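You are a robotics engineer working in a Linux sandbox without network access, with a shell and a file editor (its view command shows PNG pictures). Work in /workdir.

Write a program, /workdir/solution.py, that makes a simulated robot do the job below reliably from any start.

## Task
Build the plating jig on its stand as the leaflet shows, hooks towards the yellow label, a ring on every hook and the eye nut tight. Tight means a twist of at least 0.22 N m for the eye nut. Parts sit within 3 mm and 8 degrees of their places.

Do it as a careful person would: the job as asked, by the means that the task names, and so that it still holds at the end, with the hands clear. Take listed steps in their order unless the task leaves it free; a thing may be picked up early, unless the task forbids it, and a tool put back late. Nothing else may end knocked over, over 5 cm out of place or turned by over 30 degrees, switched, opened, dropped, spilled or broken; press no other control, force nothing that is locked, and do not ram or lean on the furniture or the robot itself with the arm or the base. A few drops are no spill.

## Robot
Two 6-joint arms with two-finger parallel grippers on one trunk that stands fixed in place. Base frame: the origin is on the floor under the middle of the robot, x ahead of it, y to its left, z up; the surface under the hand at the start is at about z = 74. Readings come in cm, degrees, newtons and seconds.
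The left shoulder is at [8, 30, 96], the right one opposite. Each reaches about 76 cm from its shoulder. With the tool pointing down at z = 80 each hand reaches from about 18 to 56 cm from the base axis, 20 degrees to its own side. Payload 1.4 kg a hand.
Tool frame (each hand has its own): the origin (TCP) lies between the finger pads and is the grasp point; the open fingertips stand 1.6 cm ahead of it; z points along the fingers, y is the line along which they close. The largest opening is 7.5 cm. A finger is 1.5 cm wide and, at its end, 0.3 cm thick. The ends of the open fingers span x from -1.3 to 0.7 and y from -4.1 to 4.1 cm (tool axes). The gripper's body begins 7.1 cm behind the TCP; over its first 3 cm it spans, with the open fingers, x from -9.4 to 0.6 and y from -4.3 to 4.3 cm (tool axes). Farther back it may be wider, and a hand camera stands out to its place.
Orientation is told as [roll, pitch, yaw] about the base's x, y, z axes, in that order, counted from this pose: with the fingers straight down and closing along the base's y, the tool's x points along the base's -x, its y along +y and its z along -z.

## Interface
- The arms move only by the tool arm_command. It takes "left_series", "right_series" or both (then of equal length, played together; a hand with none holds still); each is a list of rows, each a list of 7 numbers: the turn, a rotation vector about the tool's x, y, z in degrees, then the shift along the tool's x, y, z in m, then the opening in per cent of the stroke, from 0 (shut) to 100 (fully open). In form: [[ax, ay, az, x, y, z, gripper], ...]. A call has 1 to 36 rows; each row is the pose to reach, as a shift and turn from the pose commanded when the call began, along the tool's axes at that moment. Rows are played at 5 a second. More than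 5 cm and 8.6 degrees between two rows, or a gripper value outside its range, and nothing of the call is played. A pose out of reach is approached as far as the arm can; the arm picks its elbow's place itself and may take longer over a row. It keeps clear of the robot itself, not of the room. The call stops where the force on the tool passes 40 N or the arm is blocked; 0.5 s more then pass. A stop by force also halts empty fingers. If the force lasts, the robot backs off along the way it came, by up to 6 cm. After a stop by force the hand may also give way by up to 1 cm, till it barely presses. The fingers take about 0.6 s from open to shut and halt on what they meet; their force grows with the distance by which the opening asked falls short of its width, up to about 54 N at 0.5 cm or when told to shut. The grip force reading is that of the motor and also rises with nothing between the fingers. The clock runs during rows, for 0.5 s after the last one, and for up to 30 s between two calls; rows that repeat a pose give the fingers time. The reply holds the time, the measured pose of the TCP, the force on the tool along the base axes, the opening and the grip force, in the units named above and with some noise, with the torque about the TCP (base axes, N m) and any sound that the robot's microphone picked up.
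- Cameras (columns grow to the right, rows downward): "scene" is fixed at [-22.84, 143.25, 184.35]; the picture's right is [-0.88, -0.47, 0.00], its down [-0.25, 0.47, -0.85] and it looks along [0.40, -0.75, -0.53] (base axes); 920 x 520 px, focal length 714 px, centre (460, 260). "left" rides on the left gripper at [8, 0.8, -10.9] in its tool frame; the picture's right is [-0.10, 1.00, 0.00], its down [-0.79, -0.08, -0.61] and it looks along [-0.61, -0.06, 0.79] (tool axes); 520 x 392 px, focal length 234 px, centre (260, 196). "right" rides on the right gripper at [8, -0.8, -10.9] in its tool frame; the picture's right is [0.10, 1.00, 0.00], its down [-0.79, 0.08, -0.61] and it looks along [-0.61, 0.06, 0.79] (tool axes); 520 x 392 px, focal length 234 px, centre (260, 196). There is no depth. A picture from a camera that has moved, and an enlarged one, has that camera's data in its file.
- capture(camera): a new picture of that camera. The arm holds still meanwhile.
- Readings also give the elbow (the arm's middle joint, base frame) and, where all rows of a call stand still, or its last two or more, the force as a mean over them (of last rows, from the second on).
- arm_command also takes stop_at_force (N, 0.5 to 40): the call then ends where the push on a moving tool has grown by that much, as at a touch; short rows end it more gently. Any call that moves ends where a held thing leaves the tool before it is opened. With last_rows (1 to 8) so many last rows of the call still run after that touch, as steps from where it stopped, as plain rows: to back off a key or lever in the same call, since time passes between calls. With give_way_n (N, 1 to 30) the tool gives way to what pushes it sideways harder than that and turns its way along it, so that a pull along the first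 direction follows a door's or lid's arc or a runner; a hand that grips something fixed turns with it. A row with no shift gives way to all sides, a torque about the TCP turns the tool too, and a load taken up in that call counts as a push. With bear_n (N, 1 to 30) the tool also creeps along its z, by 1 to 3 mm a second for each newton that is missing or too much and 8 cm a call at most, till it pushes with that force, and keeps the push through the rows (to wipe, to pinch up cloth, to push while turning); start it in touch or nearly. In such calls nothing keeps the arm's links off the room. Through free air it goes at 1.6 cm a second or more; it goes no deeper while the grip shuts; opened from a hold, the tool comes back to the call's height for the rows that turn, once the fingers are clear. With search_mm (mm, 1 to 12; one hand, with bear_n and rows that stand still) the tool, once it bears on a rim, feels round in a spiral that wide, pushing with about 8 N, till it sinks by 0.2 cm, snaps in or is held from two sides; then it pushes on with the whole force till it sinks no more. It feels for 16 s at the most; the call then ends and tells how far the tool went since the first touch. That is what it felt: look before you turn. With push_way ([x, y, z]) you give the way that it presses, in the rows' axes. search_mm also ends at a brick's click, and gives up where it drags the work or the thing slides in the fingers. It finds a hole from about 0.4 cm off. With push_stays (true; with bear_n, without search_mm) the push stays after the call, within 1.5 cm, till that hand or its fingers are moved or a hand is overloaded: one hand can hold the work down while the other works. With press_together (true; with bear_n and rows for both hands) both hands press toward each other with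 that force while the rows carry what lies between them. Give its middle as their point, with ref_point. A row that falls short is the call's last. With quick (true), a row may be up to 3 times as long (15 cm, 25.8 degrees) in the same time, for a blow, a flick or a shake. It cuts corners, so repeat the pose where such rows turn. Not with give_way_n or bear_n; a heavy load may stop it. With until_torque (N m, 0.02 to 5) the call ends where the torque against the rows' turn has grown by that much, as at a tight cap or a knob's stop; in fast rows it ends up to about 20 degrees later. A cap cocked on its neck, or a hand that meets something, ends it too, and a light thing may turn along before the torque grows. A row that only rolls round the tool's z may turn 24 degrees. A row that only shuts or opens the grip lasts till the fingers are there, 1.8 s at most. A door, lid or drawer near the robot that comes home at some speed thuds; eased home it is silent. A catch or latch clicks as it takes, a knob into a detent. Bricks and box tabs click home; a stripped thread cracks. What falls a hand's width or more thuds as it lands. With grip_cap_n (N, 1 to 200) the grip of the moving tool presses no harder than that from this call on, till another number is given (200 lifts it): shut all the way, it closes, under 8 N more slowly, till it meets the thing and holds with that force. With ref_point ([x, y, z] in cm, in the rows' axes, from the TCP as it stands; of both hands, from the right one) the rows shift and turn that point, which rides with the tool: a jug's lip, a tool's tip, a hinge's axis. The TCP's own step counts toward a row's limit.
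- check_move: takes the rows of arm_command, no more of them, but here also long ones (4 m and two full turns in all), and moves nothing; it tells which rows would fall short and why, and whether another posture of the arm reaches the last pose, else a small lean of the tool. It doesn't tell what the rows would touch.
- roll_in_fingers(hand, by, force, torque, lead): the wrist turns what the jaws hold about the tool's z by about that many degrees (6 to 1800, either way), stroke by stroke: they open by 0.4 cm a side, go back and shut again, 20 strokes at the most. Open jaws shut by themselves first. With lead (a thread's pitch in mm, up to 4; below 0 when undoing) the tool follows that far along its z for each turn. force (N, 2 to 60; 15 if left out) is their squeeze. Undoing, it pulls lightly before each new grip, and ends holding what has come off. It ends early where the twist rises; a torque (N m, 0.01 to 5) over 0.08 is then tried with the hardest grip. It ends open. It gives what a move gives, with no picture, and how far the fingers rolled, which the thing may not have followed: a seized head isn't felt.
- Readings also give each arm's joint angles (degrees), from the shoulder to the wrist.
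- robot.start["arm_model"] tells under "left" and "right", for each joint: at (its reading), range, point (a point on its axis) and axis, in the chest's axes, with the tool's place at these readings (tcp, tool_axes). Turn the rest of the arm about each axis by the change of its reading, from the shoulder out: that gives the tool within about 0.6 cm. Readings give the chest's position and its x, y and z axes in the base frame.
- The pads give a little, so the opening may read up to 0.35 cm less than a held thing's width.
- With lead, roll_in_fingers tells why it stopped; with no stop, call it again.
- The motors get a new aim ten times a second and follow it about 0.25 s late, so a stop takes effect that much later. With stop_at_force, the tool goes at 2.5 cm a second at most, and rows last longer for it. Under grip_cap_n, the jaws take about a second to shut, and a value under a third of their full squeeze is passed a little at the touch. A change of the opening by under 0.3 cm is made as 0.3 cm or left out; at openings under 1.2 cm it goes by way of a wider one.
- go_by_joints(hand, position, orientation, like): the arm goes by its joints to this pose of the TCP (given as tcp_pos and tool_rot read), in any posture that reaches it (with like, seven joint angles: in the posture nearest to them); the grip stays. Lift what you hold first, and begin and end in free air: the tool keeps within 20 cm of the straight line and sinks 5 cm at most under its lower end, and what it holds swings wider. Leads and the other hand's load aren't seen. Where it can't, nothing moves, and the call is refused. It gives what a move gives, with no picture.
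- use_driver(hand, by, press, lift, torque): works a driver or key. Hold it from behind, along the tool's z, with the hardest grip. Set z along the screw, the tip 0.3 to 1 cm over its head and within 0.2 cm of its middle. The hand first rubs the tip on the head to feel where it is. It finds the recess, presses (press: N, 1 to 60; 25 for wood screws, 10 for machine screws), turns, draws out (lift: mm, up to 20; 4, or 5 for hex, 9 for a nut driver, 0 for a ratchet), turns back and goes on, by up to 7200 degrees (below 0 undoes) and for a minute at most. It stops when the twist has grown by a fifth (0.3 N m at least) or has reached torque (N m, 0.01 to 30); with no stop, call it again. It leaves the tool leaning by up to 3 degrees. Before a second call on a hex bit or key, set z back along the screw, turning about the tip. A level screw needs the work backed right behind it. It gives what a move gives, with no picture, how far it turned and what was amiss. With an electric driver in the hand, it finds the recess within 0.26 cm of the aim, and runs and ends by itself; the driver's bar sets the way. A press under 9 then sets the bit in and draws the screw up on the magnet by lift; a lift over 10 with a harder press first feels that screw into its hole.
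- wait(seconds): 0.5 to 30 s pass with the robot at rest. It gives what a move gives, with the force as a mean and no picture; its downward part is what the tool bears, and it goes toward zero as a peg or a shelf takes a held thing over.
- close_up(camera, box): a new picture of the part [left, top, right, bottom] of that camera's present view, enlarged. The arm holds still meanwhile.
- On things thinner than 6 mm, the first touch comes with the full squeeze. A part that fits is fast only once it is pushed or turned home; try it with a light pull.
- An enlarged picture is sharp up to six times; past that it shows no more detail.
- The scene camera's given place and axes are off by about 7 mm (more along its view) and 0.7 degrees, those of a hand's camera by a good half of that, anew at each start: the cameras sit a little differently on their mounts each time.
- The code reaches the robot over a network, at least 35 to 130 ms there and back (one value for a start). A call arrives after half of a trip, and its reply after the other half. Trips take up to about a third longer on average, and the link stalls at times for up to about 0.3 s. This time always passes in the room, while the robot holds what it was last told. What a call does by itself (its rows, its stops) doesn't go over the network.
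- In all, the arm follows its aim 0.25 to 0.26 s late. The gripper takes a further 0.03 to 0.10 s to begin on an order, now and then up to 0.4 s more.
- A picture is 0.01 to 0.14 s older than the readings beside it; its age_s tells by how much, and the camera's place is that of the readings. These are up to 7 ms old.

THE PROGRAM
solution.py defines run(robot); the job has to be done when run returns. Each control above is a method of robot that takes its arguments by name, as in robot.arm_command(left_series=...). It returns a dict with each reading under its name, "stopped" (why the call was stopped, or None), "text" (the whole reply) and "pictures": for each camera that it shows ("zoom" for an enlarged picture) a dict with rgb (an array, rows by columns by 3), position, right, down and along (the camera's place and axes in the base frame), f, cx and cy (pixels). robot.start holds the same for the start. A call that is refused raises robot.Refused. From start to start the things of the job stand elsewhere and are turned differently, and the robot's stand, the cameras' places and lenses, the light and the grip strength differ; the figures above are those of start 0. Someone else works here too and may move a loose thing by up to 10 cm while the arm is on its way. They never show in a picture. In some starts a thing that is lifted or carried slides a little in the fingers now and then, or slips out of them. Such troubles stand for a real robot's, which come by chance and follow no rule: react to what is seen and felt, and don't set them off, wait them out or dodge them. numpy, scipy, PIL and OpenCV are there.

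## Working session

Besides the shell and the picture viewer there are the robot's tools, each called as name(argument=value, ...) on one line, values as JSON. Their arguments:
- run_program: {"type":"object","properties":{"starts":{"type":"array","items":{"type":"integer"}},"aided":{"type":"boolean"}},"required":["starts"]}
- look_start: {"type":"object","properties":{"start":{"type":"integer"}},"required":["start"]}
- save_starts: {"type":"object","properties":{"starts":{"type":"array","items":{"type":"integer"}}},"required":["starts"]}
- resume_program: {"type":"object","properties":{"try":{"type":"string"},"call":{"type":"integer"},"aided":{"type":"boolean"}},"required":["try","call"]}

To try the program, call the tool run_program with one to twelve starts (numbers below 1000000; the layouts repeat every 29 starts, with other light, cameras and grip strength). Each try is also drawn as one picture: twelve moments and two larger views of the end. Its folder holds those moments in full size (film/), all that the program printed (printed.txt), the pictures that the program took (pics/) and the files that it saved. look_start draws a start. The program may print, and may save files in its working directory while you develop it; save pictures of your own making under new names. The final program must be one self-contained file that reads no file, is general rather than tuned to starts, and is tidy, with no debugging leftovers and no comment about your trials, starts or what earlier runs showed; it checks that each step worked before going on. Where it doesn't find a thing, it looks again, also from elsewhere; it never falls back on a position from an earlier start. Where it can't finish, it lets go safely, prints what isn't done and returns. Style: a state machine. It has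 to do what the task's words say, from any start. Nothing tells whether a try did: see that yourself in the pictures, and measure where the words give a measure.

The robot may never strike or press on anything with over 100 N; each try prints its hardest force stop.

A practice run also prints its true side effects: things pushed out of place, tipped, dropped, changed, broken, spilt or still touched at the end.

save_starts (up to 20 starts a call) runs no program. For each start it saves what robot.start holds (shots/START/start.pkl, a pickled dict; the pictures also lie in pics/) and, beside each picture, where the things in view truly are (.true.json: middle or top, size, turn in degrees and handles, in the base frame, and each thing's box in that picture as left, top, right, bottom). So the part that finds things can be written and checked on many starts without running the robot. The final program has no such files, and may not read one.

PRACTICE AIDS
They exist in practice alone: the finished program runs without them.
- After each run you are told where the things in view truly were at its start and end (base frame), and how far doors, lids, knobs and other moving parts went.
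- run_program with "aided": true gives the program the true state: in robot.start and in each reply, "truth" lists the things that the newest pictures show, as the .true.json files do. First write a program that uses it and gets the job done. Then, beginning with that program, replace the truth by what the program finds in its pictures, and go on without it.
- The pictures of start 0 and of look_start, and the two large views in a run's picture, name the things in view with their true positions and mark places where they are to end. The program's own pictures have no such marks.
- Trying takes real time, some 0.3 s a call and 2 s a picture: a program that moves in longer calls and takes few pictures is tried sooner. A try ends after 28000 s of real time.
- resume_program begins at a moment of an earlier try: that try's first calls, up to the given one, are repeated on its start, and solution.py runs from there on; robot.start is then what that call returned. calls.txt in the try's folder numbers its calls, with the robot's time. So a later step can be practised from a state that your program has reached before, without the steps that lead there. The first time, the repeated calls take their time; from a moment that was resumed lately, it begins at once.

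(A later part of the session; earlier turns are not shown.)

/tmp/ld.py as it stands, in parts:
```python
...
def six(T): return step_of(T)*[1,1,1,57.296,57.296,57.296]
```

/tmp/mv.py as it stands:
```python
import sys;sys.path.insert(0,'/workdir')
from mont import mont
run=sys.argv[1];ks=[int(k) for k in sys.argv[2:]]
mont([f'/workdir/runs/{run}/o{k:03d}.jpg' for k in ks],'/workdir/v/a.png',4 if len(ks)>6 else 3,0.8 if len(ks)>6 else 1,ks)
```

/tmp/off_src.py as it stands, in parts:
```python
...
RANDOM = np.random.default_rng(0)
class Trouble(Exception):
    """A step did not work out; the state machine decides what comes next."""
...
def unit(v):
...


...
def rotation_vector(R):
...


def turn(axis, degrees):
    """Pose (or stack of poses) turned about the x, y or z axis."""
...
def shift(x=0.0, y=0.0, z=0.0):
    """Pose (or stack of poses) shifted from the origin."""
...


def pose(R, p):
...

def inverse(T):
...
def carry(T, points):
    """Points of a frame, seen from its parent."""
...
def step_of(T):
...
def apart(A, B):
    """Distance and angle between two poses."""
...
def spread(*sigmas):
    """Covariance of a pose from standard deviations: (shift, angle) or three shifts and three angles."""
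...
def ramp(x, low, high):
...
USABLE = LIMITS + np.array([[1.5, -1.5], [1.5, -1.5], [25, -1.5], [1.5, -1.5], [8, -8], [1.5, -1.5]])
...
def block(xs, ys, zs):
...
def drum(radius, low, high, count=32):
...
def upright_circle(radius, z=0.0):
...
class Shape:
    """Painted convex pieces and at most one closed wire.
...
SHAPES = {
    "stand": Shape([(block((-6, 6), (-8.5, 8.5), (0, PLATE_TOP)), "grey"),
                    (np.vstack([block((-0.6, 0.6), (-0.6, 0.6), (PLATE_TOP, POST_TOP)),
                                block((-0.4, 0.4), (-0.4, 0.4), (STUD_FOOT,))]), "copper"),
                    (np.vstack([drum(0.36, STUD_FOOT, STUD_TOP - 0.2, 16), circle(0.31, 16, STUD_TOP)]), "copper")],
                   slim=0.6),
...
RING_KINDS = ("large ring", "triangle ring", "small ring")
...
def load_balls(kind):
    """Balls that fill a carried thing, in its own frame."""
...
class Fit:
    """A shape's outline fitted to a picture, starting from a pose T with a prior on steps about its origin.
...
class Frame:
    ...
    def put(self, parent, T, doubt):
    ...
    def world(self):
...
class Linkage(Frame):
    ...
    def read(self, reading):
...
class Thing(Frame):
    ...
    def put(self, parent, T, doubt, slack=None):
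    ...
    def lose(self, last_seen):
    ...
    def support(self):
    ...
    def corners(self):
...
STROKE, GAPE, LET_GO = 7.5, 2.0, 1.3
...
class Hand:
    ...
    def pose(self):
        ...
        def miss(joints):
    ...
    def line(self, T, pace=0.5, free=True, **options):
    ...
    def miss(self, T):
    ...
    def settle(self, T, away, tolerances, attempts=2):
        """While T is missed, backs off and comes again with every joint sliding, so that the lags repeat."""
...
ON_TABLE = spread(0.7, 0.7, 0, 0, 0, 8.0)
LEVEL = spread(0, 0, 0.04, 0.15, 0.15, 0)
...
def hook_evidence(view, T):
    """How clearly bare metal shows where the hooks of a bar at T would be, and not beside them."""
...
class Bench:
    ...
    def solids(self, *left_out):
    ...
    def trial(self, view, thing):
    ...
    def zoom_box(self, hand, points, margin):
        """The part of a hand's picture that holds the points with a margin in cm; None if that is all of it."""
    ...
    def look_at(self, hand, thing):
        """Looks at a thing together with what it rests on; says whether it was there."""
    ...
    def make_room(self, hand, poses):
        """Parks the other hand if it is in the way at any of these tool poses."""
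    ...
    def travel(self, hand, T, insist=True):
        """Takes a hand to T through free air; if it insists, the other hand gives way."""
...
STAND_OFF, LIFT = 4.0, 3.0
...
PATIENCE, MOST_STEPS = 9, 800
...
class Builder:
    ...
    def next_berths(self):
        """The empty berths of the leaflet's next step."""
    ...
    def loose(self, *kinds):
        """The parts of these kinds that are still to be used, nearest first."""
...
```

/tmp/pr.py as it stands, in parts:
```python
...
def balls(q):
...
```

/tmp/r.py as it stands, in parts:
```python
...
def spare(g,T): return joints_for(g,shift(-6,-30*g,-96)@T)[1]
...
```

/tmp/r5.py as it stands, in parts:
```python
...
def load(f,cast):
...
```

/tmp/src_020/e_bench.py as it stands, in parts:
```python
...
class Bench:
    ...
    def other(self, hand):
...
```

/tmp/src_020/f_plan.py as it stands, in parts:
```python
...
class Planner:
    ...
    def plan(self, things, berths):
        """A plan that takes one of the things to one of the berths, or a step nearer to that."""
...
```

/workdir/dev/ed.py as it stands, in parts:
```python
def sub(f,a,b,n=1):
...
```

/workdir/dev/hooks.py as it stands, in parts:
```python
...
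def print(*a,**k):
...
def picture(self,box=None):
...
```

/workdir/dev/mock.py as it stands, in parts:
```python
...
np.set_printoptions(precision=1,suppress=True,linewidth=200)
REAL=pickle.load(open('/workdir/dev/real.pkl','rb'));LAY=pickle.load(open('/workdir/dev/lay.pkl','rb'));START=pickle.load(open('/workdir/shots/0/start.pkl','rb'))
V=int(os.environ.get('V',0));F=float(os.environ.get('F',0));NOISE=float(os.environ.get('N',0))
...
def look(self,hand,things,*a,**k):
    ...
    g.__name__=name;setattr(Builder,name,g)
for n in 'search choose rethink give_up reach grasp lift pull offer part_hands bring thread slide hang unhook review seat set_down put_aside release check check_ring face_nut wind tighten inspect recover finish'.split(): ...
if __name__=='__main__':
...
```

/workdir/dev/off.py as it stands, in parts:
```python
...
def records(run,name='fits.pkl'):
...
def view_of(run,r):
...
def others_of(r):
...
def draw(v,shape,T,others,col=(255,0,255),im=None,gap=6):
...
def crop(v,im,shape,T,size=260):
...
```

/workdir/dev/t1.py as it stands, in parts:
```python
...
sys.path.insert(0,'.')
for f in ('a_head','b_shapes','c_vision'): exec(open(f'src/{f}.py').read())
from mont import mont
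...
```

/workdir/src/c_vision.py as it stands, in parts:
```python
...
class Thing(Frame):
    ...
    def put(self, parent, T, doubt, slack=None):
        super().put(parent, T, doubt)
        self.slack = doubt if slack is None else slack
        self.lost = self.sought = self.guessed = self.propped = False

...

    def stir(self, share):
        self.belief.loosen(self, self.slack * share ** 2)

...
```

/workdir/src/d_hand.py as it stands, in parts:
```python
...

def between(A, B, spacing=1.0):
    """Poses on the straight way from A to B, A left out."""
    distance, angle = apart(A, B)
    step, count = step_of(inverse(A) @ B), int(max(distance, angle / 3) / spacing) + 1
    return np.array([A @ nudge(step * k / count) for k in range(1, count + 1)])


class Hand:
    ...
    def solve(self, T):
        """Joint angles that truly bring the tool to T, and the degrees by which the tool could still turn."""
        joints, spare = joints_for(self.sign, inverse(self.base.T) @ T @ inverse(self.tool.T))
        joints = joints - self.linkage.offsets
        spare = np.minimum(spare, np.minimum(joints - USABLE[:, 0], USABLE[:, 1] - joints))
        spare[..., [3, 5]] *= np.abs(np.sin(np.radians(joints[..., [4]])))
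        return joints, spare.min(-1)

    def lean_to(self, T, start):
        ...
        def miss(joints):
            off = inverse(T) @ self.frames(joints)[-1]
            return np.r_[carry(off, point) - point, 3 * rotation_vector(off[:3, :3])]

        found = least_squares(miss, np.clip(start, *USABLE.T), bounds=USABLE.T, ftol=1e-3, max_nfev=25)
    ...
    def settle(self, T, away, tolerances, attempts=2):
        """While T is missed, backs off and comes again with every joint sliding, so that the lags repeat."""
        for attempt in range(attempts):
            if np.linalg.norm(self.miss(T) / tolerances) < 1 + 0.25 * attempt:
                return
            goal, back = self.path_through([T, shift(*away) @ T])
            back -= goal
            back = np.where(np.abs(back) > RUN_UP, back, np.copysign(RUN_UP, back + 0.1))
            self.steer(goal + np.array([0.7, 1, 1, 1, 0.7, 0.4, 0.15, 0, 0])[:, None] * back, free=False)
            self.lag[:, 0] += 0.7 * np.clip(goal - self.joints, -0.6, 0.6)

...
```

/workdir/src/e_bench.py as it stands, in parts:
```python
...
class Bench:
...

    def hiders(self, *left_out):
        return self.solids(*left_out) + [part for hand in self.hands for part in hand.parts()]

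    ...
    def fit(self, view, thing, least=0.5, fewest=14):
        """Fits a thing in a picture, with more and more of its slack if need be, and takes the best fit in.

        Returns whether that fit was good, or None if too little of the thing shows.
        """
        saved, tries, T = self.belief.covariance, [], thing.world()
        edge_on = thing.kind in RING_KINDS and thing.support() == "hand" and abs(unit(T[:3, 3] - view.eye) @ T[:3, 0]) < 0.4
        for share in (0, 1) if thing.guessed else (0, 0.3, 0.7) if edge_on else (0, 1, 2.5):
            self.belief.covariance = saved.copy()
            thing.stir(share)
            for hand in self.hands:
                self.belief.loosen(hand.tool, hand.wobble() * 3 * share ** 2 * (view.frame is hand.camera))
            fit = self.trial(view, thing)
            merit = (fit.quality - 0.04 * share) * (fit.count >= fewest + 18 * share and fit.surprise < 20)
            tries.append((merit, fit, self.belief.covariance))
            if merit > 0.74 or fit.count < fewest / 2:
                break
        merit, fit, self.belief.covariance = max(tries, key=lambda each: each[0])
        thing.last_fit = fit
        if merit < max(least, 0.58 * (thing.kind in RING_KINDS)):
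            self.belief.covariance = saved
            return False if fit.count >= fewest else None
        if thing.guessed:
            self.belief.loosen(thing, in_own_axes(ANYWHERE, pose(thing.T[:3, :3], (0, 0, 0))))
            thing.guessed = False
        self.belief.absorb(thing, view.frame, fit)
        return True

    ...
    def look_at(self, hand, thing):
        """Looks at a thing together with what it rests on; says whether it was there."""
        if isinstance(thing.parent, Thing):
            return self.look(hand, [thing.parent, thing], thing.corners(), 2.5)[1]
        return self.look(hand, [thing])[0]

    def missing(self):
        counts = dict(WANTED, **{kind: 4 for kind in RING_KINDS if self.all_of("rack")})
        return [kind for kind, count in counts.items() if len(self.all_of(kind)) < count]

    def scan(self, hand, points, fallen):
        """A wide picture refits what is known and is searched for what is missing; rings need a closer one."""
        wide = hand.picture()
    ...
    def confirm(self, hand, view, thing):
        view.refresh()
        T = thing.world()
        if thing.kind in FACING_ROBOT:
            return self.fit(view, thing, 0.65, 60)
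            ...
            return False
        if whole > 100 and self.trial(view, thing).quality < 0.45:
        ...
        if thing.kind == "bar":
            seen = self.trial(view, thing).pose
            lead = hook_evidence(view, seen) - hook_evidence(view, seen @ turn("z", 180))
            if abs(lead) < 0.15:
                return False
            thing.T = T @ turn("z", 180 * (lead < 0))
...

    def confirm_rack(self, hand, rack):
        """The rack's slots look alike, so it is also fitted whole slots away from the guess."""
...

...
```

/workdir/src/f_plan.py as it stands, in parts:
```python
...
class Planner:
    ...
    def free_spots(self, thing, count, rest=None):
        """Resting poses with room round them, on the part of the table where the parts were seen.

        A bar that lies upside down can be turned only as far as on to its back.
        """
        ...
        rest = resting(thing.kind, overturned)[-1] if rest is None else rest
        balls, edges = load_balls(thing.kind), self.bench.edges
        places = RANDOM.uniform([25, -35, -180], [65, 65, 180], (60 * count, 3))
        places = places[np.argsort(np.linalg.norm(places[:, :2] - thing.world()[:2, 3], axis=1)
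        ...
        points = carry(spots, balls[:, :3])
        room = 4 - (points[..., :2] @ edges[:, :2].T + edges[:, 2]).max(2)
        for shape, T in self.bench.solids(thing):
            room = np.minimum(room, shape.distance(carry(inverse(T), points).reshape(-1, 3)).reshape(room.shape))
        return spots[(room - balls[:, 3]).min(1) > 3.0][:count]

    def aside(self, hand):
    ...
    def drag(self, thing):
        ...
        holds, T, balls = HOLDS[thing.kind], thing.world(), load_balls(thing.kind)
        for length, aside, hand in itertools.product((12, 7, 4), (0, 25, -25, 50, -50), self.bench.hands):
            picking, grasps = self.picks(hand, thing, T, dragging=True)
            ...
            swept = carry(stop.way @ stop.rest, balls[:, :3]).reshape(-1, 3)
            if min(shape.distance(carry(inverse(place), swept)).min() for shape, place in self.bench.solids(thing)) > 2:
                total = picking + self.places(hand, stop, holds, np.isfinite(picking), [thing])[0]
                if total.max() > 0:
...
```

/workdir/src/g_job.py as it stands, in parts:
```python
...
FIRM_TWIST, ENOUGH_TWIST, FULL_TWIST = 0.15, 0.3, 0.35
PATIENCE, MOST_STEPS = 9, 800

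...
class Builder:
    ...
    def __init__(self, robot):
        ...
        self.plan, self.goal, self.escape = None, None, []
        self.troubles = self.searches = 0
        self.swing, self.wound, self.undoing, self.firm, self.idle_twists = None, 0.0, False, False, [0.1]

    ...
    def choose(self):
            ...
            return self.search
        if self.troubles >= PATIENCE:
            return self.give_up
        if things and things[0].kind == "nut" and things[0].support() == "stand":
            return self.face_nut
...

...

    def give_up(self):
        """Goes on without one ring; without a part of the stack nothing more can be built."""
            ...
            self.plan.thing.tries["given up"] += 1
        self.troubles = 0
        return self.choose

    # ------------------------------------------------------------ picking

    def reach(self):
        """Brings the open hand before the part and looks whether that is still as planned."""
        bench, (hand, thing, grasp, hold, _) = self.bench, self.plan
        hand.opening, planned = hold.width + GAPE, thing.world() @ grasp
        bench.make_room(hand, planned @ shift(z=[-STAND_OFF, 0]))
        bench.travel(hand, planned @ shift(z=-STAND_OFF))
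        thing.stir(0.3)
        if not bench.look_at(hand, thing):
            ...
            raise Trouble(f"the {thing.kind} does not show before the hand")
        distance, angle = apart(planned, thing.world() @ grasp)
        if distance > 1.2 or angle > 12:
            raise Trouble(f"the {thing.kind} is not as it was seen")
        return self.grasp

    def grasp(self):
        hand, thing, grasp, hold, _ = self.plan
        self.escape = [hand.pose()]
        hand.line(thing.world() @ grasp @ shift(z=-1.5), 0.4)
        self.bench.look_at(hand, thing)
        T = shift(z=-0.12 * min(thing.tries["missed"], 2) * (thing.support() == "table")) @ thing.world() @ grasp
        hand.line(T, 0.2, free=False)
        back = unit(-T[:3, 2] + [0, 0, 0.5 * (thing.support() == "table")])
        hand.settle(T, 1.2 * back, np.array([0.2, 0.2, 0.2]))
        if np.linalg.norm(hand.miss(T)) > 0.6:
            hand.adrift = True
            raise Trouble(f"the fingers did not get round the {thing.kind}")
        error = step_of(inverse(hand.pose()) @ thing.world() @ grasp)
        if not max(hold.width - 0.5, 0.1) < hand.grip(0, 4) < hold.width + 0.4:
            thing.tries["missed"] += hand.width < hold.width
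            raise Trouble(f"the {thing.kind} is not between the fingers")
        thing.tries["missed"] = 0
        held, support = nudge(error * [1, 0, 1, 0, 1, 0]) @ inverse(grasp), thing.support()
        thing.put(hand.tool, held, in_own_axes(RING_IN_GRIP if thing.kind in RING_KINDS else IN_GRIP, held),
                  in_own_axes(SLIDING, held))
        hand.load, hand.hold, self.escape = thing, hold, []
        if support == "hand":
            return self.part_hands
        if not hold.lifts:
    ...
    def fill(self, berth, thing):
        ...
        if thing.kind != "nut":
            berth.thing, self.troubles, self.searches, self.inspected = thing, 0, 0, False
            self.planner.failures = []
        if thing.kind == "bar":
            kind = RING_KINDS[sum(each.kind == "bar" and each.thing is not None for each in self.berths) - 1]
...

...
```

```bash
cd /workdir; cat > /tmp/p1.py <<'E'
import sys;sys.path.insert(0,'/workdir/dev')
from ed import sub
# A
sub('d_hand','''def between(A, B, spacing=1.0):''','''def wrist_spare(joints):
    """Degrees that the wrist can still rise; less with the elbow stretched, where the robot's own solver strays."""
    return USABLE[3, 1] - joints[..., 3] - 6 * ramp(joints[..., 2], 55, 28)


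def between(A, B, spacing=1.0):''')
sub('d_hand','''        spare[..., [3, 5]] *= ''','''        spare[..., 3] = np.minimum(spare[..., 3], wrist_spare(joints))
        spare[..., [3, 5]] *= ''')
sub('d_hand','''            return np.r_[carry(off, point) - point, 3 * rotation_vector(off[:3, :3])]
''','''            return np.r_[carry(off, point) - point, 3 * rotation_vector(off[:3, :3]), min(wrist_spare(joints), 0)]
''')
sub('d_hand','''            if np.linalg.norm(self.miss(T) / tolerances) < 1 + 0.25 * attempt:
''','''            if self.adrift or np.linalg.norm(self.miss(T) / tolerances) < 1 + 0.25 * attempt:
''')
sub('g_job','''        bench, (hand, thing, grasp, hold, _) = self.bench, self.plan
        hand.opening, planned = hold.width + GAPE, thing.world() @ grasp
        bench.make_room(hand, planned @ shift(z=[-STAND_OFF, 0]))
        bench.travel(hand, planned @ shift(z=-STAND_OFF))
''','''        bench, (hand, thing, grasp, hold, _) = self.bench, self.plan
        hand.opening, self.goal = hold.width + GAPE, thing.world() @ grasp
        bench.make_room(hand, self.goal @ shift(z=[-STAND_OFF, 0]))
        bench.travel(hand, self.goal @ shift(z=-STAND_OFF))
''')
sub('g_job','''        distance, angle = apart(planned, thing.world() @ grasp)
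        if distance > 1.2 or angle > 12:
            raise Trouble(f"the {thing.kind} is not as it was seen")
        return self.grasp

    def grasp(self):
        hand, thing, grasp, hold, _ = self.plan
        self.escape = [hand.pose()]
        hand.line(thing.world() @ grasp @ shift(z=-1.5), 0.4)
        self.bench.look_at(hand, thing)
        T = shift(z=-0.12 * min(thing.tries["missed"], 2) * (thing.support() == "table")) @ thing.world() @ grasp
        hand.line(T, 0.2, free=False)
        back = unit(-T[:3, 2] + [0, 0, 0.5 * (thing.support() == "table")])
        hand.settle(T, 1.2 * back, np.array([0.2, 0.2, 0.2]))
        if np.linalg.norm(hand.miss(T)) > 0.6:
            hand.adrift = True
            raise Trouble(f"the fingers did not get round the {thing.kind}")
''','''        return self.grasp

    def grasp_pose(self, most_shift, most_turn):
        """Where the tool grips the part by the newest beliefs, which must not be too far from what was planned."""
        T = self.plan.thing.world() @ self.plan.grasp
        distance, angle = apart(self.goal, T)
        if distance > most_shift or angle > most_turn:
            raise Trouble(f"the {self.plan.thing.kind} is not as it was seen")
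        return T

    def grasp(self):
        """Looks again from close by, moves the fingers round the part and shuts them."""
        hand, thing, grasp, hold, _ = self.plan
        near, lying = self.grasp_pose(1.2, 12) @ shift(z=-1.5), thing.support() == "table"
        self.escape = [hand.pose()]
        if not hand.line(near, 0.4):
            raise Trouble(f"the hand was stopped before the {thing.kind}")
        self.bench.look_at(hand, thing)
        T = shift(z=-0.12 * min(thing.tries["missed"], 2) * lying) @ self.grasp_pose(1.8, 17)
        ran = hand.line(T, 0.2, free=False)
        hand.settle(T, 1.2 * unit(-T[:3, 2] + [0, 0, 0.5 * lying]), np.array([0.2, 0.2, 0.2]))
        if not ran or np.linalg.norm(hand.miss(T)) > 0.6:
            hand.adrift = True
            raise Trouble(f"the fingers did not get round the {thing.kind}")
''')
# B
sub('f_plan','''        """Resting poses with room round them, on the part of the table where the parts were seen.

''','''        """Resting poses with room round them, where the parts were seen: so many near the thing, as many anywhere.

''')
sub('f_plan','''        balls, edges = load_balls(thing.kind), self.bench.edges
''','''        balls = load_balls(thing.kind)
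''')
sub('f_plan','''        room = 4 - (points[..., :2] @ edges[:, :2].T + edges[:, 2]).max(2)
''','''        room = 4 - self.bench.beyond_edges(points)
''')
sub('f_plan','''        return spots[(room - balls[:, 3]).min(1) > 3.0][:count]
''','''        spots = spots[(room - balls[:, 3]).min(1) > 3.0]
        return np.concatenate([spots[:count], RANDOM.permutation(spots[count:])[:count]])
''')
sub('f_plan','''            if min(shape.distance(carry(inverse(place), swept)).min() for shape, place in self.bench.solids(thing)) > 2:
''','''            room = min(shape.distance(carry(inverse(place), swept)).min() for shape, place in self.bench.solids(thing))
            if room > 2 and self.bench.beyond_edges(swept).max() < max(outside, 1.0):
''')
sub('f_plan','''        for length, aside, hand in itertools.product((12, 7, 4)''','''        outside = self.bench.beyond_edges(carry(T, balls[:, :3])).max()
        for length, aside, hand in itertools.product((12, 7, 4)''')
sub('e_bench','''    def hiders(self, *left_out):''','''    def beyond_edges(self, points):
        """How far points lie outside the part of the table on which things stood at first."""
        return (points[..., :2] @ self.edges[:, :2].T + self.edges[:, 2]).max(-1)

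    def hiders(self, *left_out):''')
# D
sub('e_bench','''            seen = self.trial(view, thing).pose
            lead = hook_evidence(view, seen) - hook_evidence(view, seen @ turn("z", 180))
            if abs(lead) < 0.15:
''','''            lead = self.hooks_lead(view, thing)
            if abs(lead) < 0.15:
''')
sub('e_bench','''    def confirm_rack(self, hand, rack):''','''    def hooks_lead(self, view, bar):
        """How much better a picture shows a bar's hooks on the side where they are believed than on the other."""
        fit = self.trial(view, bar)
        turned = Fit(view, bar.shape, fit.pose @ turn("z", 180), self.hiders(bar), spread(0.2, 1.0))
        ours, theirs = (each.quality + hook_evidence(view, each.pose) for each in (fit, turned))
        return (ours - theirs) * (max(fit.quality, turned.quality) > 0.55)

    def confirm_rack(self, hand, rack):''')
sub('e_bench','''        """Looks at a thing together with what it rests on; says whether it was there."""
        if isinstance(thing.parent, Thing):
            return self.look(hand, [thing.parent, thing], thing.corners(), 2.5)[1]
        return self.look(hand, [thing])[0]
''','''        """Looks at a thing together with what it rests on; says whether it was there.

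        From afar a bar may have been taken for one that lies the other way round; that is put right here.
        """
        if isinstance(thing.parent, Thing):
            return self.look(hand, [thing.parent, thing], thing.corners(), 2.5)[1]
        view, flat = hand.picture(self.zoom_box(hand, thing.corners(), 1.2)), abs(thing.T[2, 2]) > 0.9
        if thing.kind == "bar" and thing.parent is None and flat and self.hooks_lead(view, thing) < -0.25:
            thing.put(None, thing.T @ turn("z", 180), ON_TABLE + LEVEL, thing.slack)
        return self.fit(view, thing)
''')
# E
sub('c_vision','''        self.slack = doubt if slack is None else slack
''','''        self.slack, self.put_at = doubt if slack is None else slack, T
''')
sub('c_vision','''    def stir(self, share):''','''    def wrenched(self, T):
        """Degrees by which a held thing at the world pose T would have turned against the faces of the fingers."""
        across = (inverse(self.parent.world()) @ T)[1, :3]
        return math.degrees(math.acos(np.clip(across @ self.put_at[1, :3], -1, 1)))

    def stir(self, share):''')
sub('e_bench','''        edge_on = thing.kind in RING_KINDS and thing.support() == "hand" and abs(unit(T[:3, 3] - view.eye) @ T[:3, 0]) < 0.4
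''','''        held_ring = thing.kind in RING_KINDS and thing.support() == "hand"
        edge_on = held_ring and abs(unit(T[:3, 3] - view.eye) @ T[:3, 0]) < 0.4
''')
sub('e_bench','''            merit = (fit.quality - 0.04 * share) * (fit.count >= fewest + 18 * share and fit.surprise < 20)
''','''            unlikely = 0.04 * share + (0.25 * ramp(thing.wrenched(fit.pose), 12, 37) if held_ring else 0)
            merit = (fit.quality - unlikely) * (fit.count >= fewest + 18 * share and fit.surprise < 20)
''')
sub('g_job','PATIENCE, MOST_STEPS = 9, 800','PATIENCE, FRESH_STARTS, MOST_STEPS = 9, 2, 1200')
sub('g_job','self.troubles = self.searches = 0\n','self.troubles = self.searches = self.fresh_starts = 0\n')
sub('g_job','''        if self.troubles >= PATIENCE:
            return self.give_up
''','''        if self.troubles >= PATIENCE:
            return self.start_afresh if self.fresh_starts < FRESH_STARTS else self.give_up
''')
sub('g_job','''    def give_up(self):''','''    def start_afresh(self):
        """A step keeps failing: forgets its parts that lie on the table, so that they are sought anew."""
        for thing in self.loose(self.next_berths()[0].kind):
            thing.tries.clear()
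            if thing.parent is None:
                thing.lose(thing.world())
        self.troubles, self.searches, self.fresh_starts, self.planner.failures = 0, 0, self.fresh_starts + 1, []
        return self.choose

    def give_up(self):''')
sub('g_job','''        self.troubles = 0
        return self.choose

    # ------------------------------------------------------------ picking''','''        self.troubles = self.fresh_starts = 0
        return self.choose

    # ------------------------------------------------------------ picking''')
sub('g_job','''            berth.thing, self.troubles, self.searches, self.inspected = thing, 0, 0, False
            self.planner.failures = []
''','''            berth.thing, self.inspected, self.planner.failures = thing, False, []
            self.troubles = self.searches = self.fresh_starts = 0
''')
E
python /tmp/p1.py; cat dev/ed.py; sed -i "s/choose rethink give_up/choose rethink start_afresh give_up/" dev/hooks.py; grep -n "rethink" dev/mock.py /tmp/dbg.py; grep -n -A40 'slipped' runs/027_start154/log.txt | cut -c1-170
```

```text
def sub(f,a,b,n=1):
    f='/workdir/src/'+f+'.py' if '/' not in f else f
    s=open(f).read()
    assert s.count(a)>=1,(f,a)
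    assert n==0 or s.count(a)==n,(f,a,s.count(a))
    open(f,'w').write(s.replace(a,b))
dev/mock.py:77:        if name in('put_aside','give_up','search','rethink','face_nut'): M.seq.append('<'+name+'>')
dev/mock.py:84:for n in 'search choose rethink give_up reach grasp lift pull offer part_hands bring thread slide hang unhook review seat set_down put_aside release check check_ring face_nut wind tighten inspect recover finish'.split(): traced(n)
951:[992s c544] !! bring: the nut slipped out
952-[992s c544] == recover cpu 103
953-[992s c544] == choose cpu 103
954-[992s c544] == search cpu 103
955-[997s c546]   mv l 17 at [ 18.65  37.18 104.35] miss [-0.02 -0.03  0.  ] 0.3 F [1.6, -1.1, 2.3] w 1.98 0.0
956-[1002s c548]   mv r 17 at [33.51 -5.64 98.74] miss [-0.08  0.17 -0.08] 0.3 F [-3.1, -3.2, -2.8] w 1.66 0.0
957-[1002s c549]   p234 r f234 stand NO q0.76 n29 s1 [ 0.06  0.18 -0.47 -0.13  0.11  0.08]
958-[1002s c549]   p234 r f234 bar NO q0.83 n35 s0 [-0.09  0.04 -0.13 -0.11  0.12  0.13]
959-[1002s c549]   p234 r f234 bar NO q0.96 n26 s1 [-0.06  0.07 -0.15 -0.36  0.08  0.26]
960-[1002s c549]   p234 r f234 bar NO q1.00 n23 s2 [ 0.27  0.08 -0.38 -0.27  0.01 -0.4 ]
961-[1002s c549]   p234 r f234 tube NO q0.00 n2 s0 [0. 0. 0. 0. 0. 0.]
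962-[1002s c549]   p234 r f234 tube NO q0.00 n3 s0 [0. 0. 0. 0. 0. 0.]
963-[1002s c549]   p234 r f234 tube NO q0.00 n0 s0 [0. 0. 0. 0. 0. 0.]
964-[1002s c550]   p235 r f1168 nut NO q0.17 n65 s3 [ 0.58  0.89 -0.35  0.03  0.01 22.05]
965-[1002s c551]   p236 r f1159 nut NO q0.19 n108 s5 [ 0.92  0.2  -0.43 -0.14 -0.25 34.49]
966-[1002s c552]   p237 r f1159 nut NO q0.17 n99 s1 [-0.49 -0.41  0.05  7.04  0.64 -0.44]
967-[1002s c553]   p238 r f1168 nut NO q0.24 n113 s3 [-0.24 -0.77  0.04 10.11 -2.   -6.7 ]
968-[1002s c554]   p239 r f1168 nut NO q0.21 n63 s2 [-0.1  -0.84 -0.56 -0.37  0.29 -4.08]
969-[1002s c555]   p240 r f1159 nut NO q0.65 n152 s14 [-0.48 -0.62  1.69  1.14 -1.4  -3.39]
970-[1002s c556]   p241 r f1168 nut NO q0.16 n117 s4 [ -1.28   0.16   0.07   0.01   0.07 -24.3 ]
971-[1002s c557]   p242 r f1168 nut NO q0.63 n147 s8 [-0.76 -0.76  1.31  0.85 -0.66 11.47]
972-[1002s c558]   p243 r f234 stand NO q0.86 n29 s2 [ 0.23  0.19 -0.54 -0.14  0.04  0.03]
973-[1002s c558]   p243 r f234 bar NO q0.83 n35 s0 [-0.09  0.02 -0.14 -0.12  0.12  0.13]
974-[1002s c558]   p243 r f234 bar NO q0.96 n27 s1 [-0.08  0.04 -0.17 -0.35  0.12  0.3 ]
975-[1002s c558]   p243 r f234 bar NO q1.00 n23 s2 [ 0.26  0.06 -0.37 -0.32  0.03 -0.42]
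976-[1002s c558]   p243 r f234 tube NO q0.00 n2 s0 [0. 0. 0. 0. 0. 0.]
977-[1002s c558]   p243 r f234 tube NO q0.00 n3 s0 [0. 0. 0. 0. 0. 0.]
978-[1002s c558]   p243 r f234 tube NO q0.00 n0 s0 [0. 0. 0. 0. 0. 0.]
979-[1002s c559]   p244 r f1168 nut NO q0.17 n66 s2 [ 0.56  0.85 -0.21  0.07 -0.02 12.99]
980-[1002s c560]   p245 r f1168 nut NO q0.25 n101 s3 [ 1.14  0.04 -0.51 -0.33  0.05 26.76]
981-[1002s c561]   p246 r f1168 nut NO q0.21 n100 s1 [-0.36 -0.42 -0.08 -7.28 -0.66 -5.37]
982-[1002s c562]   p247 r f1168 nut NO q0.30 n71 s3 [-0.59 -0.09  0.1  15.3  -9.37 -0.18]
983-[1002s c563]   p248 r f1168 nut NO q0.15 n135 s2 [-0.85  0.32  0.42 -0.2   1.42 -7.64]
984-[1002s c564]   p249 r f1168 nut ok q0.68 n155 s15 [-0.46 -0.55  1.75  1.23 -1.4  -5.54]
985-[1002s c564] == choose cpu 106
986-[1002s c564] == rethink cpu 106
987-[1002s c564] == choose cpu 106
988-[1002s c564] == rethink cpu 106
989-[1002s c564] == choose cpu 106
990-[1002s c564] == rethink cpu 107
991-[1002s c564] == choose cpu 107
```

```bash
cd /workdir; python /tmp/mv.py 027_start154 234 235 240 242 247 249; python - <<'E'
exec(open('/tmp/ld.py').read())
t,bel=pickle.load(open('/workdir/runs/027_start154/truth.pkl','rb'))
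for cam in t:
    for x in t[cam]:
        if 'nut' in x['name'] or 'stand' in x['name']: print(cam,x)
for k,s,W,T,l in bel:
    if k in('nut','stand'): print(k,s,six(W),W[:3,2])
E
```

```text
right {'name': 'eye nut', 'centre': [40.4, 3.3, 74.9], 'size': [3.7, 2.4, 5.2], 'yaw': 30.0, 'tilt': 103, 'foot_top_z': [72.9, 76.8]}
stand table [49.08  8.49 74.04 -0.06  0.67  0.12] [0.01 0.   1.  ]
nut table [ 38.06   3.03  83.28   0.75  -1.46 116.19] [-0.   -0.02  1.  ]
nut table [ 37.97   4.76  75.21  52.06  90.67 -42.9 ] [ 0.5  -0.85 -0.19]
```

View /workdir/v/a.png

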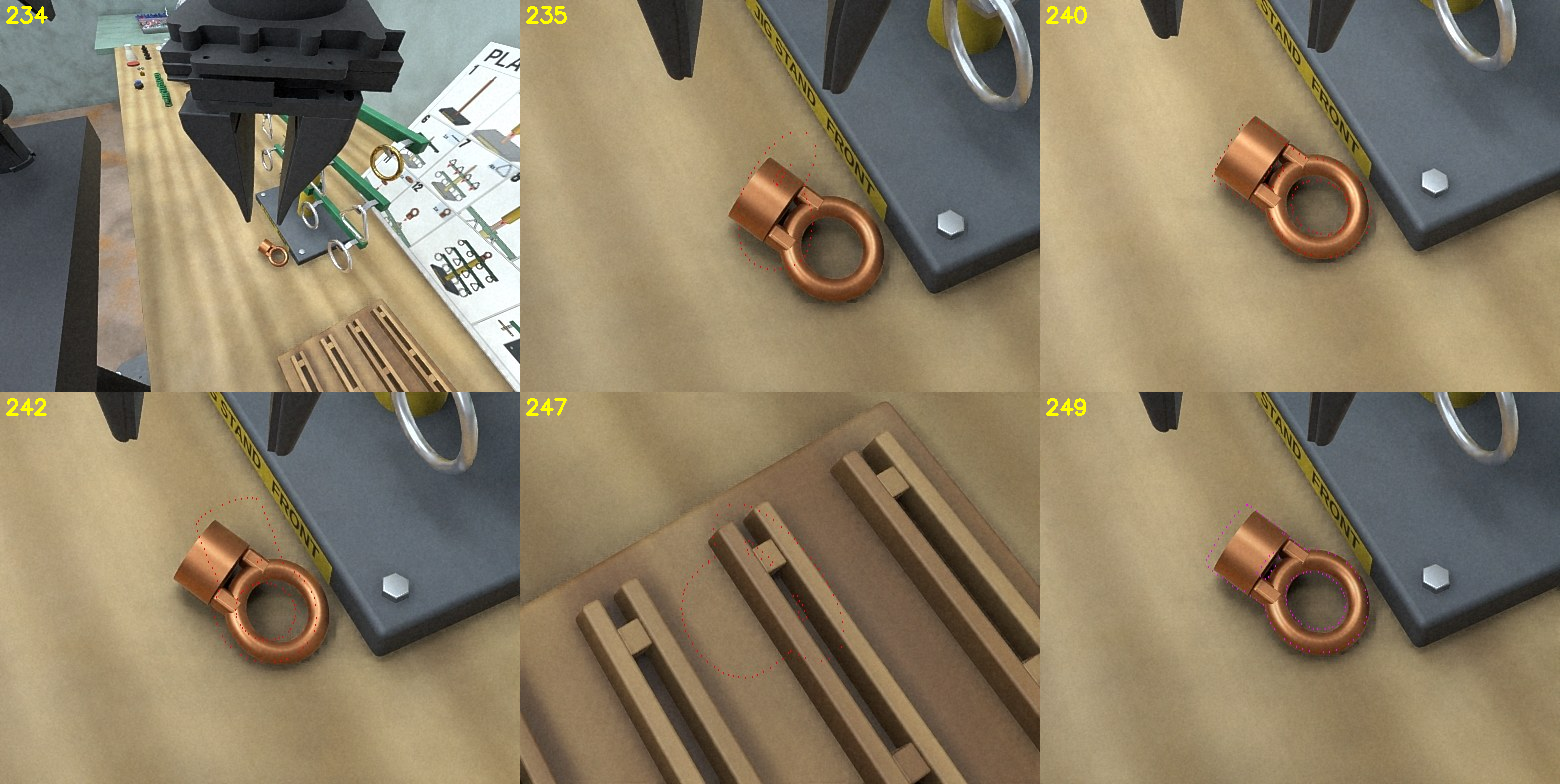

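```bash
cd /workdir; cat > /tmp/nt2.py <<'E'
exec(open('/workdir/dev/off.py').read())
def six(T): return step_of(T)*[1,1,1,57.296,57.296,57.296]
run='027_start154';S=SHAPES['nut'];ims=[]
for r in records(run):
    if r['kind']=='nut' and r['n'] in(240,242,249):
        v=view_of(run,r);o=others_of(r)
        print(r['n'],'guess',r['T'][:3,3],r['T'][:3,2],r['T'][:3,0],'prior',np.sqrt(np.diag(r['prior']))*[1,1,1,57,57,57],'eye',v.eye)
        for name,prior in(('own',r['prior']),('loose',spread(1.0,1.0,0.7,10,10,20))):
          for k in range(2):
            f=Fit(v,S,r['T'],o,prior);print('  ',name,f'q{f.quality:.2f} n{f.count} s{f.surprise:.0f}',f.pose[:3,3],f.pose[:3,2],f.pose[:3,0])
            ims.append(crop(v,draw(v,S,f.pose,o,gap=4),S,f.pose,380))
cv2.imwrite('/workdir/v/a.png',np.vstack([np.hstack(ims[k:k+4]) for k in range(0,len(ims),4)]))
E
python /tmp/nt2.py
```

```text
240 guess [38.78  5.41 75.2 ] [ 0.54 -0.82 -0.19] [-0.11  0.16 -0.98] prior [ 0.8   0.8   0.21  0.32  0.34 23.89] eye [ 29.16 -14.12 108.99]
   own q0.56 n153 s11 [38.47  5.   76.48] [ 0.48 -0.85 -0.19] [-0.08  0.17 -0.98]
   own q0.56 n153 s11 [38.47  5.   76.47] [ 0.48 -0.85 -0.19] [-0.08  0.17 -0.98]
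   loose q0.73 n150 s3 [38.52  5.1  76.28] [ 0.51 -0.83 -0.23] [ 0.01  0.27 -0.96]
   loose q0.75 n150 s3 [38.53  5.1  76.26] [ 0.51 -0.83 -0.23] [ 0.01  0.27 -0.96]
242 guess [40.62  6.22 75.2 ] [-0.09 -0.98 -0.19] [ 0.02  0.19 -0.98] prior [ 0.8   0.81  0.21  0.32  0.34 23.89] eye [ 29.17 -14.11 108.99]
   own q0.61 n148 s11 [39.9   5.49 76.43] [ 0.1  -0.98 -0.2 ] [-0.01  0.2  -0.98]
   own q0.61 n147 s11 [39.87  5.47 76.46] [ 0.11 -0.97 -0.2 ] [-0.02  0.2  -0.98]
   loose q0.62 n150 s4 [39.78  5.49 76.51] [ 0.15 -0.95 -0.26] [-0.    0.26 -0.96]
   loose q0.60 n151 s5 [39.68  5.48 76.54] [ 0.17 -0.95 -0.26] [-0.    0.26 -0.96]
249 guess [38.76  5.31 75.2 ] [ 0.58 -0.79 -0.19] [-0.11  0.15 -0.98] prior [ 0.8   0.8   0.21  0.32  0.34 23.89] eye [ 29.18 -14.11 109.  ]
   own q0.56 n154 s11 [38.5   5.   76.46] [ 0.48 -0.85 -0.19] [-0.08  0.17 -0.98]
   own q0.56 n154 s11 [38.49  4.99 76.49] [ 0.48 -0.85 -0.19] [-0.08  0.17 -0.98]
   loose q0.75 n153 s3 [38.55  5.1  76.27] [ 0.51 -0.83 -0.22] [ 0.01  0.27 -0.96]
   loose q0.73 n151 s3 [38.54  5.08 76.3 ] [ 0.51 -0.83 -0.23] [ 0.01  0.27 -0.96]
```

View /workdir/v/a.png

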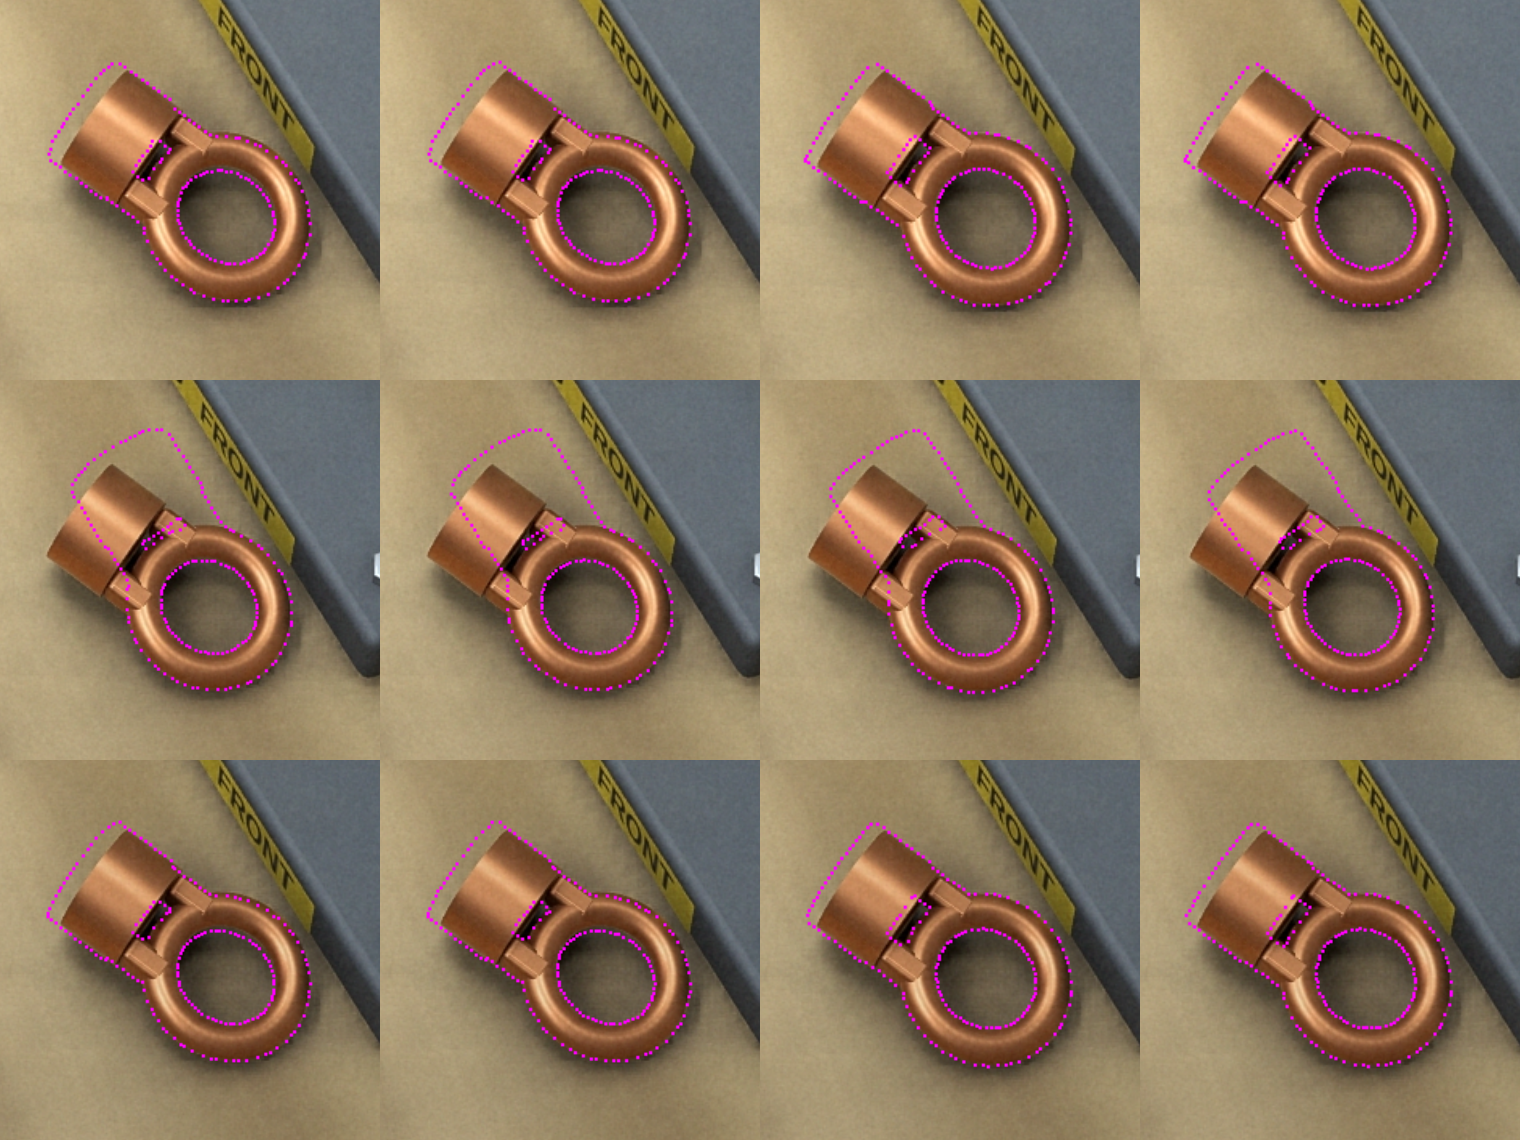

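```bash
cd /workdir; cat > /tmp/nt3.py <<'E'
exec(open('/workdir/dev/off.py').read())
runs=sorted(os.path.basename(p) for p in glob.glob('/workdir/runs/027_*')+glob.glob('/workdir/runs/024_*'))
data={'table':[],'held':[],'stud':[],'topple':[]}
for run in runs:
    rs=[r for r in records(run) if r['kind']=='nut']
    g={'table':[r for r in rs if not r['held'] and r['T'][2,3]<75 and r['T'][2,2]>.9 and run!='027_start154'][:1],'held':[r for r in rs if r['held']][1:5:3],'stud':[r for r in rs if not r['held'] and r['T'][2,3]>90][3:4],
       'topple':[r for r in rs if run=='027_start154' and r['n'] in (240,249)]}
    for k in g: data[k]+=[(view_of(run,r),r['T'],others_of(r),r['prior']) for r in g[k]]
print({k:len(v) for k,v in data.items()})
def nut(c,R,r,h=1.4):
    return Shape([(drum(1.2, 0, h), "copper")]+ [(block((-0.25, 0.25), (0.58 * sign, 1.12 * sign), (h, 2.4)), "copper") for sign in (1, -1)],wire=(upright_circle(R, c), r, "copper"), slim=0.35)
for p in [(3.55,1.35,.35),(3.4,1.4,.4),(3.45,1.38,.38),(3.4,1.4,.37),(3.5,1.4,.38),(3.45,1.35,.37),(3.35,1.38,.38),(3.45,1.42,.38)]:
    S=nut(*p);out=[]
    for k,d in data.items():
        fs=[Fit(v,S,T,o,pr) for v,T,o,pr in d]
        along=[f.step[:3]@unit(T[:3,3]-v.eye) for f,(v,T,_,_) in zip(fs,d)]
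        out.append(f'{k} q{np.mean([f.quality for f in fs]):.3f} d{np.mean(along):+.2f} s{np.median([f.surprise for f in fs]):.1f}')
    print(p,' | '.join(out),flush=True)
E
time timeout 500 python /tmp/nt3.py; grep -h -A1 -B3 '== lift' runs/027_start15[6-9]/log.txt | grep -A4 grip | grep -B3 -E 'lift' | grep grip | awk '{print $6}' | sort | uniq -c | sort -k2 -n | awk '{printf "%s:%s ",$2,$1}'
```

```text
{'table': 22, 'held': 42, 'stud': 21, 'topple': 2}
(3.55, 1.35, 0.35) table q0.791 d-0.14 s1.9 | held q0.746 d+0.05 s1.7 | stud q0.800 d-0.34 s6.2 | topple q0.580 d-1.10 s13.1
(3.4, 1.4, 0.4) table q0.825 d-0.15 s2.2 | held q0.707 d-0.01 s1.6 | stud q0.875 d-0.16 s1.3 | topple q0.598 d-0.71 s3.4
(3.45, 1.38, 0.38) table q0.833 d-0.14 s2.3 | held q0.734 d+0.01 s1.7 | stud q0.883 d-0.21 s2.5 | topple q0.589 d-1.02 s7.1
(3.4, 1.4, 0.37) table q0.862 d-0.08 s1.5 | held q0.791 d+0.03 s1.6 | stud q0.898 d-0.09 s0.7 | topple q0.634 d-0.52 s2.5
(3.5, 1.4, 0.38) table q0.820 d-0.09 s2.1 | held q0.720 d+0.04 s1.7 | stud q0.855 d-0.08 s1.0 | topple q0.601 d-0.60 s3.2
(3.45, 1.35, 0.37) table q0.793 d-0.11 s1.5 | held q0.756 d-0.01 s1.4 | stud q0.845 d-0.35 s5.4 | topple q0.598 d-1.43 s12.5
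(3.35, 1.38, 0.38) table q0.870 d-0.17 s1.9 | held q0.791 d-0.06 s1.6 | stud q0.902 d-0.23 s2.0 | topple q0.649 d-0.83 s4.8
(3.45, 1.42, 0.38) table q0.836 d-0.04 s2.2 | held q0.744 d+0.05 s1.8 | stud q0.890 d+0.02 s0.7 | topple q0.626 d-0.25 s1.1
0.31:6 0.32:2 0.34:7 0.35:5 0.36:4 0.38:5 0.39:2 0.41:5 0.42:2 0.43:9 0.44:1 0.65:2 0.66:2 0.67:1 2.47:2 2.49:1 2.57:1 2.6:1 2.64:2 2.65:2 2.66:1 2.67:2 2.68:2 2.69:1 2.7:1 2.73:1 2.74:1 2.75:4 2.76:8 2.77:3 2.78:1 3.38:2 
real	0m30.481s
user	0m29.821s
sys	0m0.596s
```

```bash
cd /workdir; sed -i 's/^for p in .*/for p in [(3.4,1.42,.36),(3.35,1.42,.36),(3.3,1.42,.36),(3.35,1.42,.34),(3.35,1.44,.36),(3.35,1.44,.34),(3.3,1.44,.35),(3.35,1.42,.35,1.3),(3.35,1.42,.35,1.5),(3.25,1.42,.35),(3.35,1.46,.35)]:/' /tmp/nt3.py; time timeout 500 python /tmp/nt3.py; grep -n 'EYE_CENTRE\|1\.35\|3\.4\b' src/*.py
```

```text
{'table': 22, 'held': 42, 'stud': 21, 'topple': 2}
(3.4, 1.42, 0.36) table q0.876 d-0.06 s1.7 | held q0.826 d+0.07 s1.9 | stud q0.907 d+0.04 s0.4 | topple q0.694 d+0.01 s0.9
(3.35, 1.42, 0.36) table q0.884 d-0.08 s1.6 | held q0.821 d-0.04 s2.2 | stud q0.913 d+0.02 s0.3 | topple q0.806 d-0.25 s1.2
(3.3, 1.42, 0.36) table q0.869 d-0.09 s1.6 | held q0.804 d-0.08 s2.1 | stud q0.884 d+0.02 s0.3 | topple q0.860 d-0.55 s2.4
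(3.35, 1.42, 0.34) table q0.867 d-0.05 s1.6 | held q0.826 d+0.04 s1.9 | stud q0.926 d+0.06 s0.5 | topple q0.774 d+0.03 s0.6
(3.35, 1.44, 0.36) table q0.855 d-0.06 s2.0 | held q0.813 d-0.04 s2.2 | stud q0.888 d+0.15 s0.9 | topple q0.827 d-0.04 s0.7
(3.35, 1.44, 0.34) table q0.848 d-0.00 s1.7 | held q0.807 d+0.05 s2.3 | stud q0.894 d+0.19 s1.2 | topple q0.839 d+0.06 s0.8
(3.3, 1.44, 0.35) table q0.847 d-0.02 s1.7 | held q0.770 d-0.02 s1.9 | stud q0.872 d+0.16 s0.9 | topple q0.830 d-0.30 s1.0
(3.35, 1.42, 0.35, 1.3) table q0.802 d-0.10 s2.0 | held q0.816 d-0.03 s2.4 | stud q0.895 d+0.04 s0.3 | topple q0.737 d-0.06 s0.8
(3.35, 1.42, 0.35, 1.5) table q0.839 d+0.06 s2.0 | held q0.809 d+0.03 s2.3 | stud q0.912 d+0.05 s0.4 | topple q0.746 d-0.07 s0.7
(3.25, 1.42, 0.35) table q0.857 d-0.05 s1.6 | held q0.739 d-0.03 s1.5 | stud q0.893 d+0.04 s0.3 | topple q0.852 d-0.77 s3.7
(3.35, 1.46, 0.35) table q0.848 d+0.03 s1.7 | held q0.784 d+0.02 s1.9 | stud q0.865 d+0.30 s2.8 | topple q0.843 d+0.25 s0.7
src/b_shapes.py:109:TUBE_LENGTH, HUB_HEIGHT, WASHER_HEIGHT, EYE_CENTRE = 6.0, 1.6, 0.5, 3.55
src/b_shapes.py:163:                 wire=(upright_circle(1.35, EYE_CENTRE), 0.35, "copper"), slim=0.35),
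src/b_shapes.py:213:        balls = [(0, 0, 1.2, 1.2), (0, 0, EYE_CENTRE, 1.7)]
src/f_plan.py:43:    holds = [hold((0, 0, EYE_CENTRE), azimuth, pitch, (0, 0.2), width, cost)
src/f_plan.py:44:             for azimuth, width, cost in ((90, 0.7, 0), (0, 3.4, 1.5))
src/f_plan.py:55:    skewed = itertools.product((0,), (-90, -75, -60, 60, 75, 90), (-45, -25, 0, 25, 45), (0.9, 1.35))
src/f_plan.py:325:        eye, half, options = carry(nut.world(), (0, 0, EYE_CENTRE)), 20 if flat else 50, []
src/g_job.py:366:        stages = [(berth.entry - 3.4, 0.12, 0.7)] * int(berth.entry > 3.5)
src/g_job.py:558:        eye = carry(self.plan.berth.base(), (0, 0, nut.T[2, 3] + EYE_CENTRE))
real	0m37.833s
user	0m37.463s
sys	0m0.472s
```

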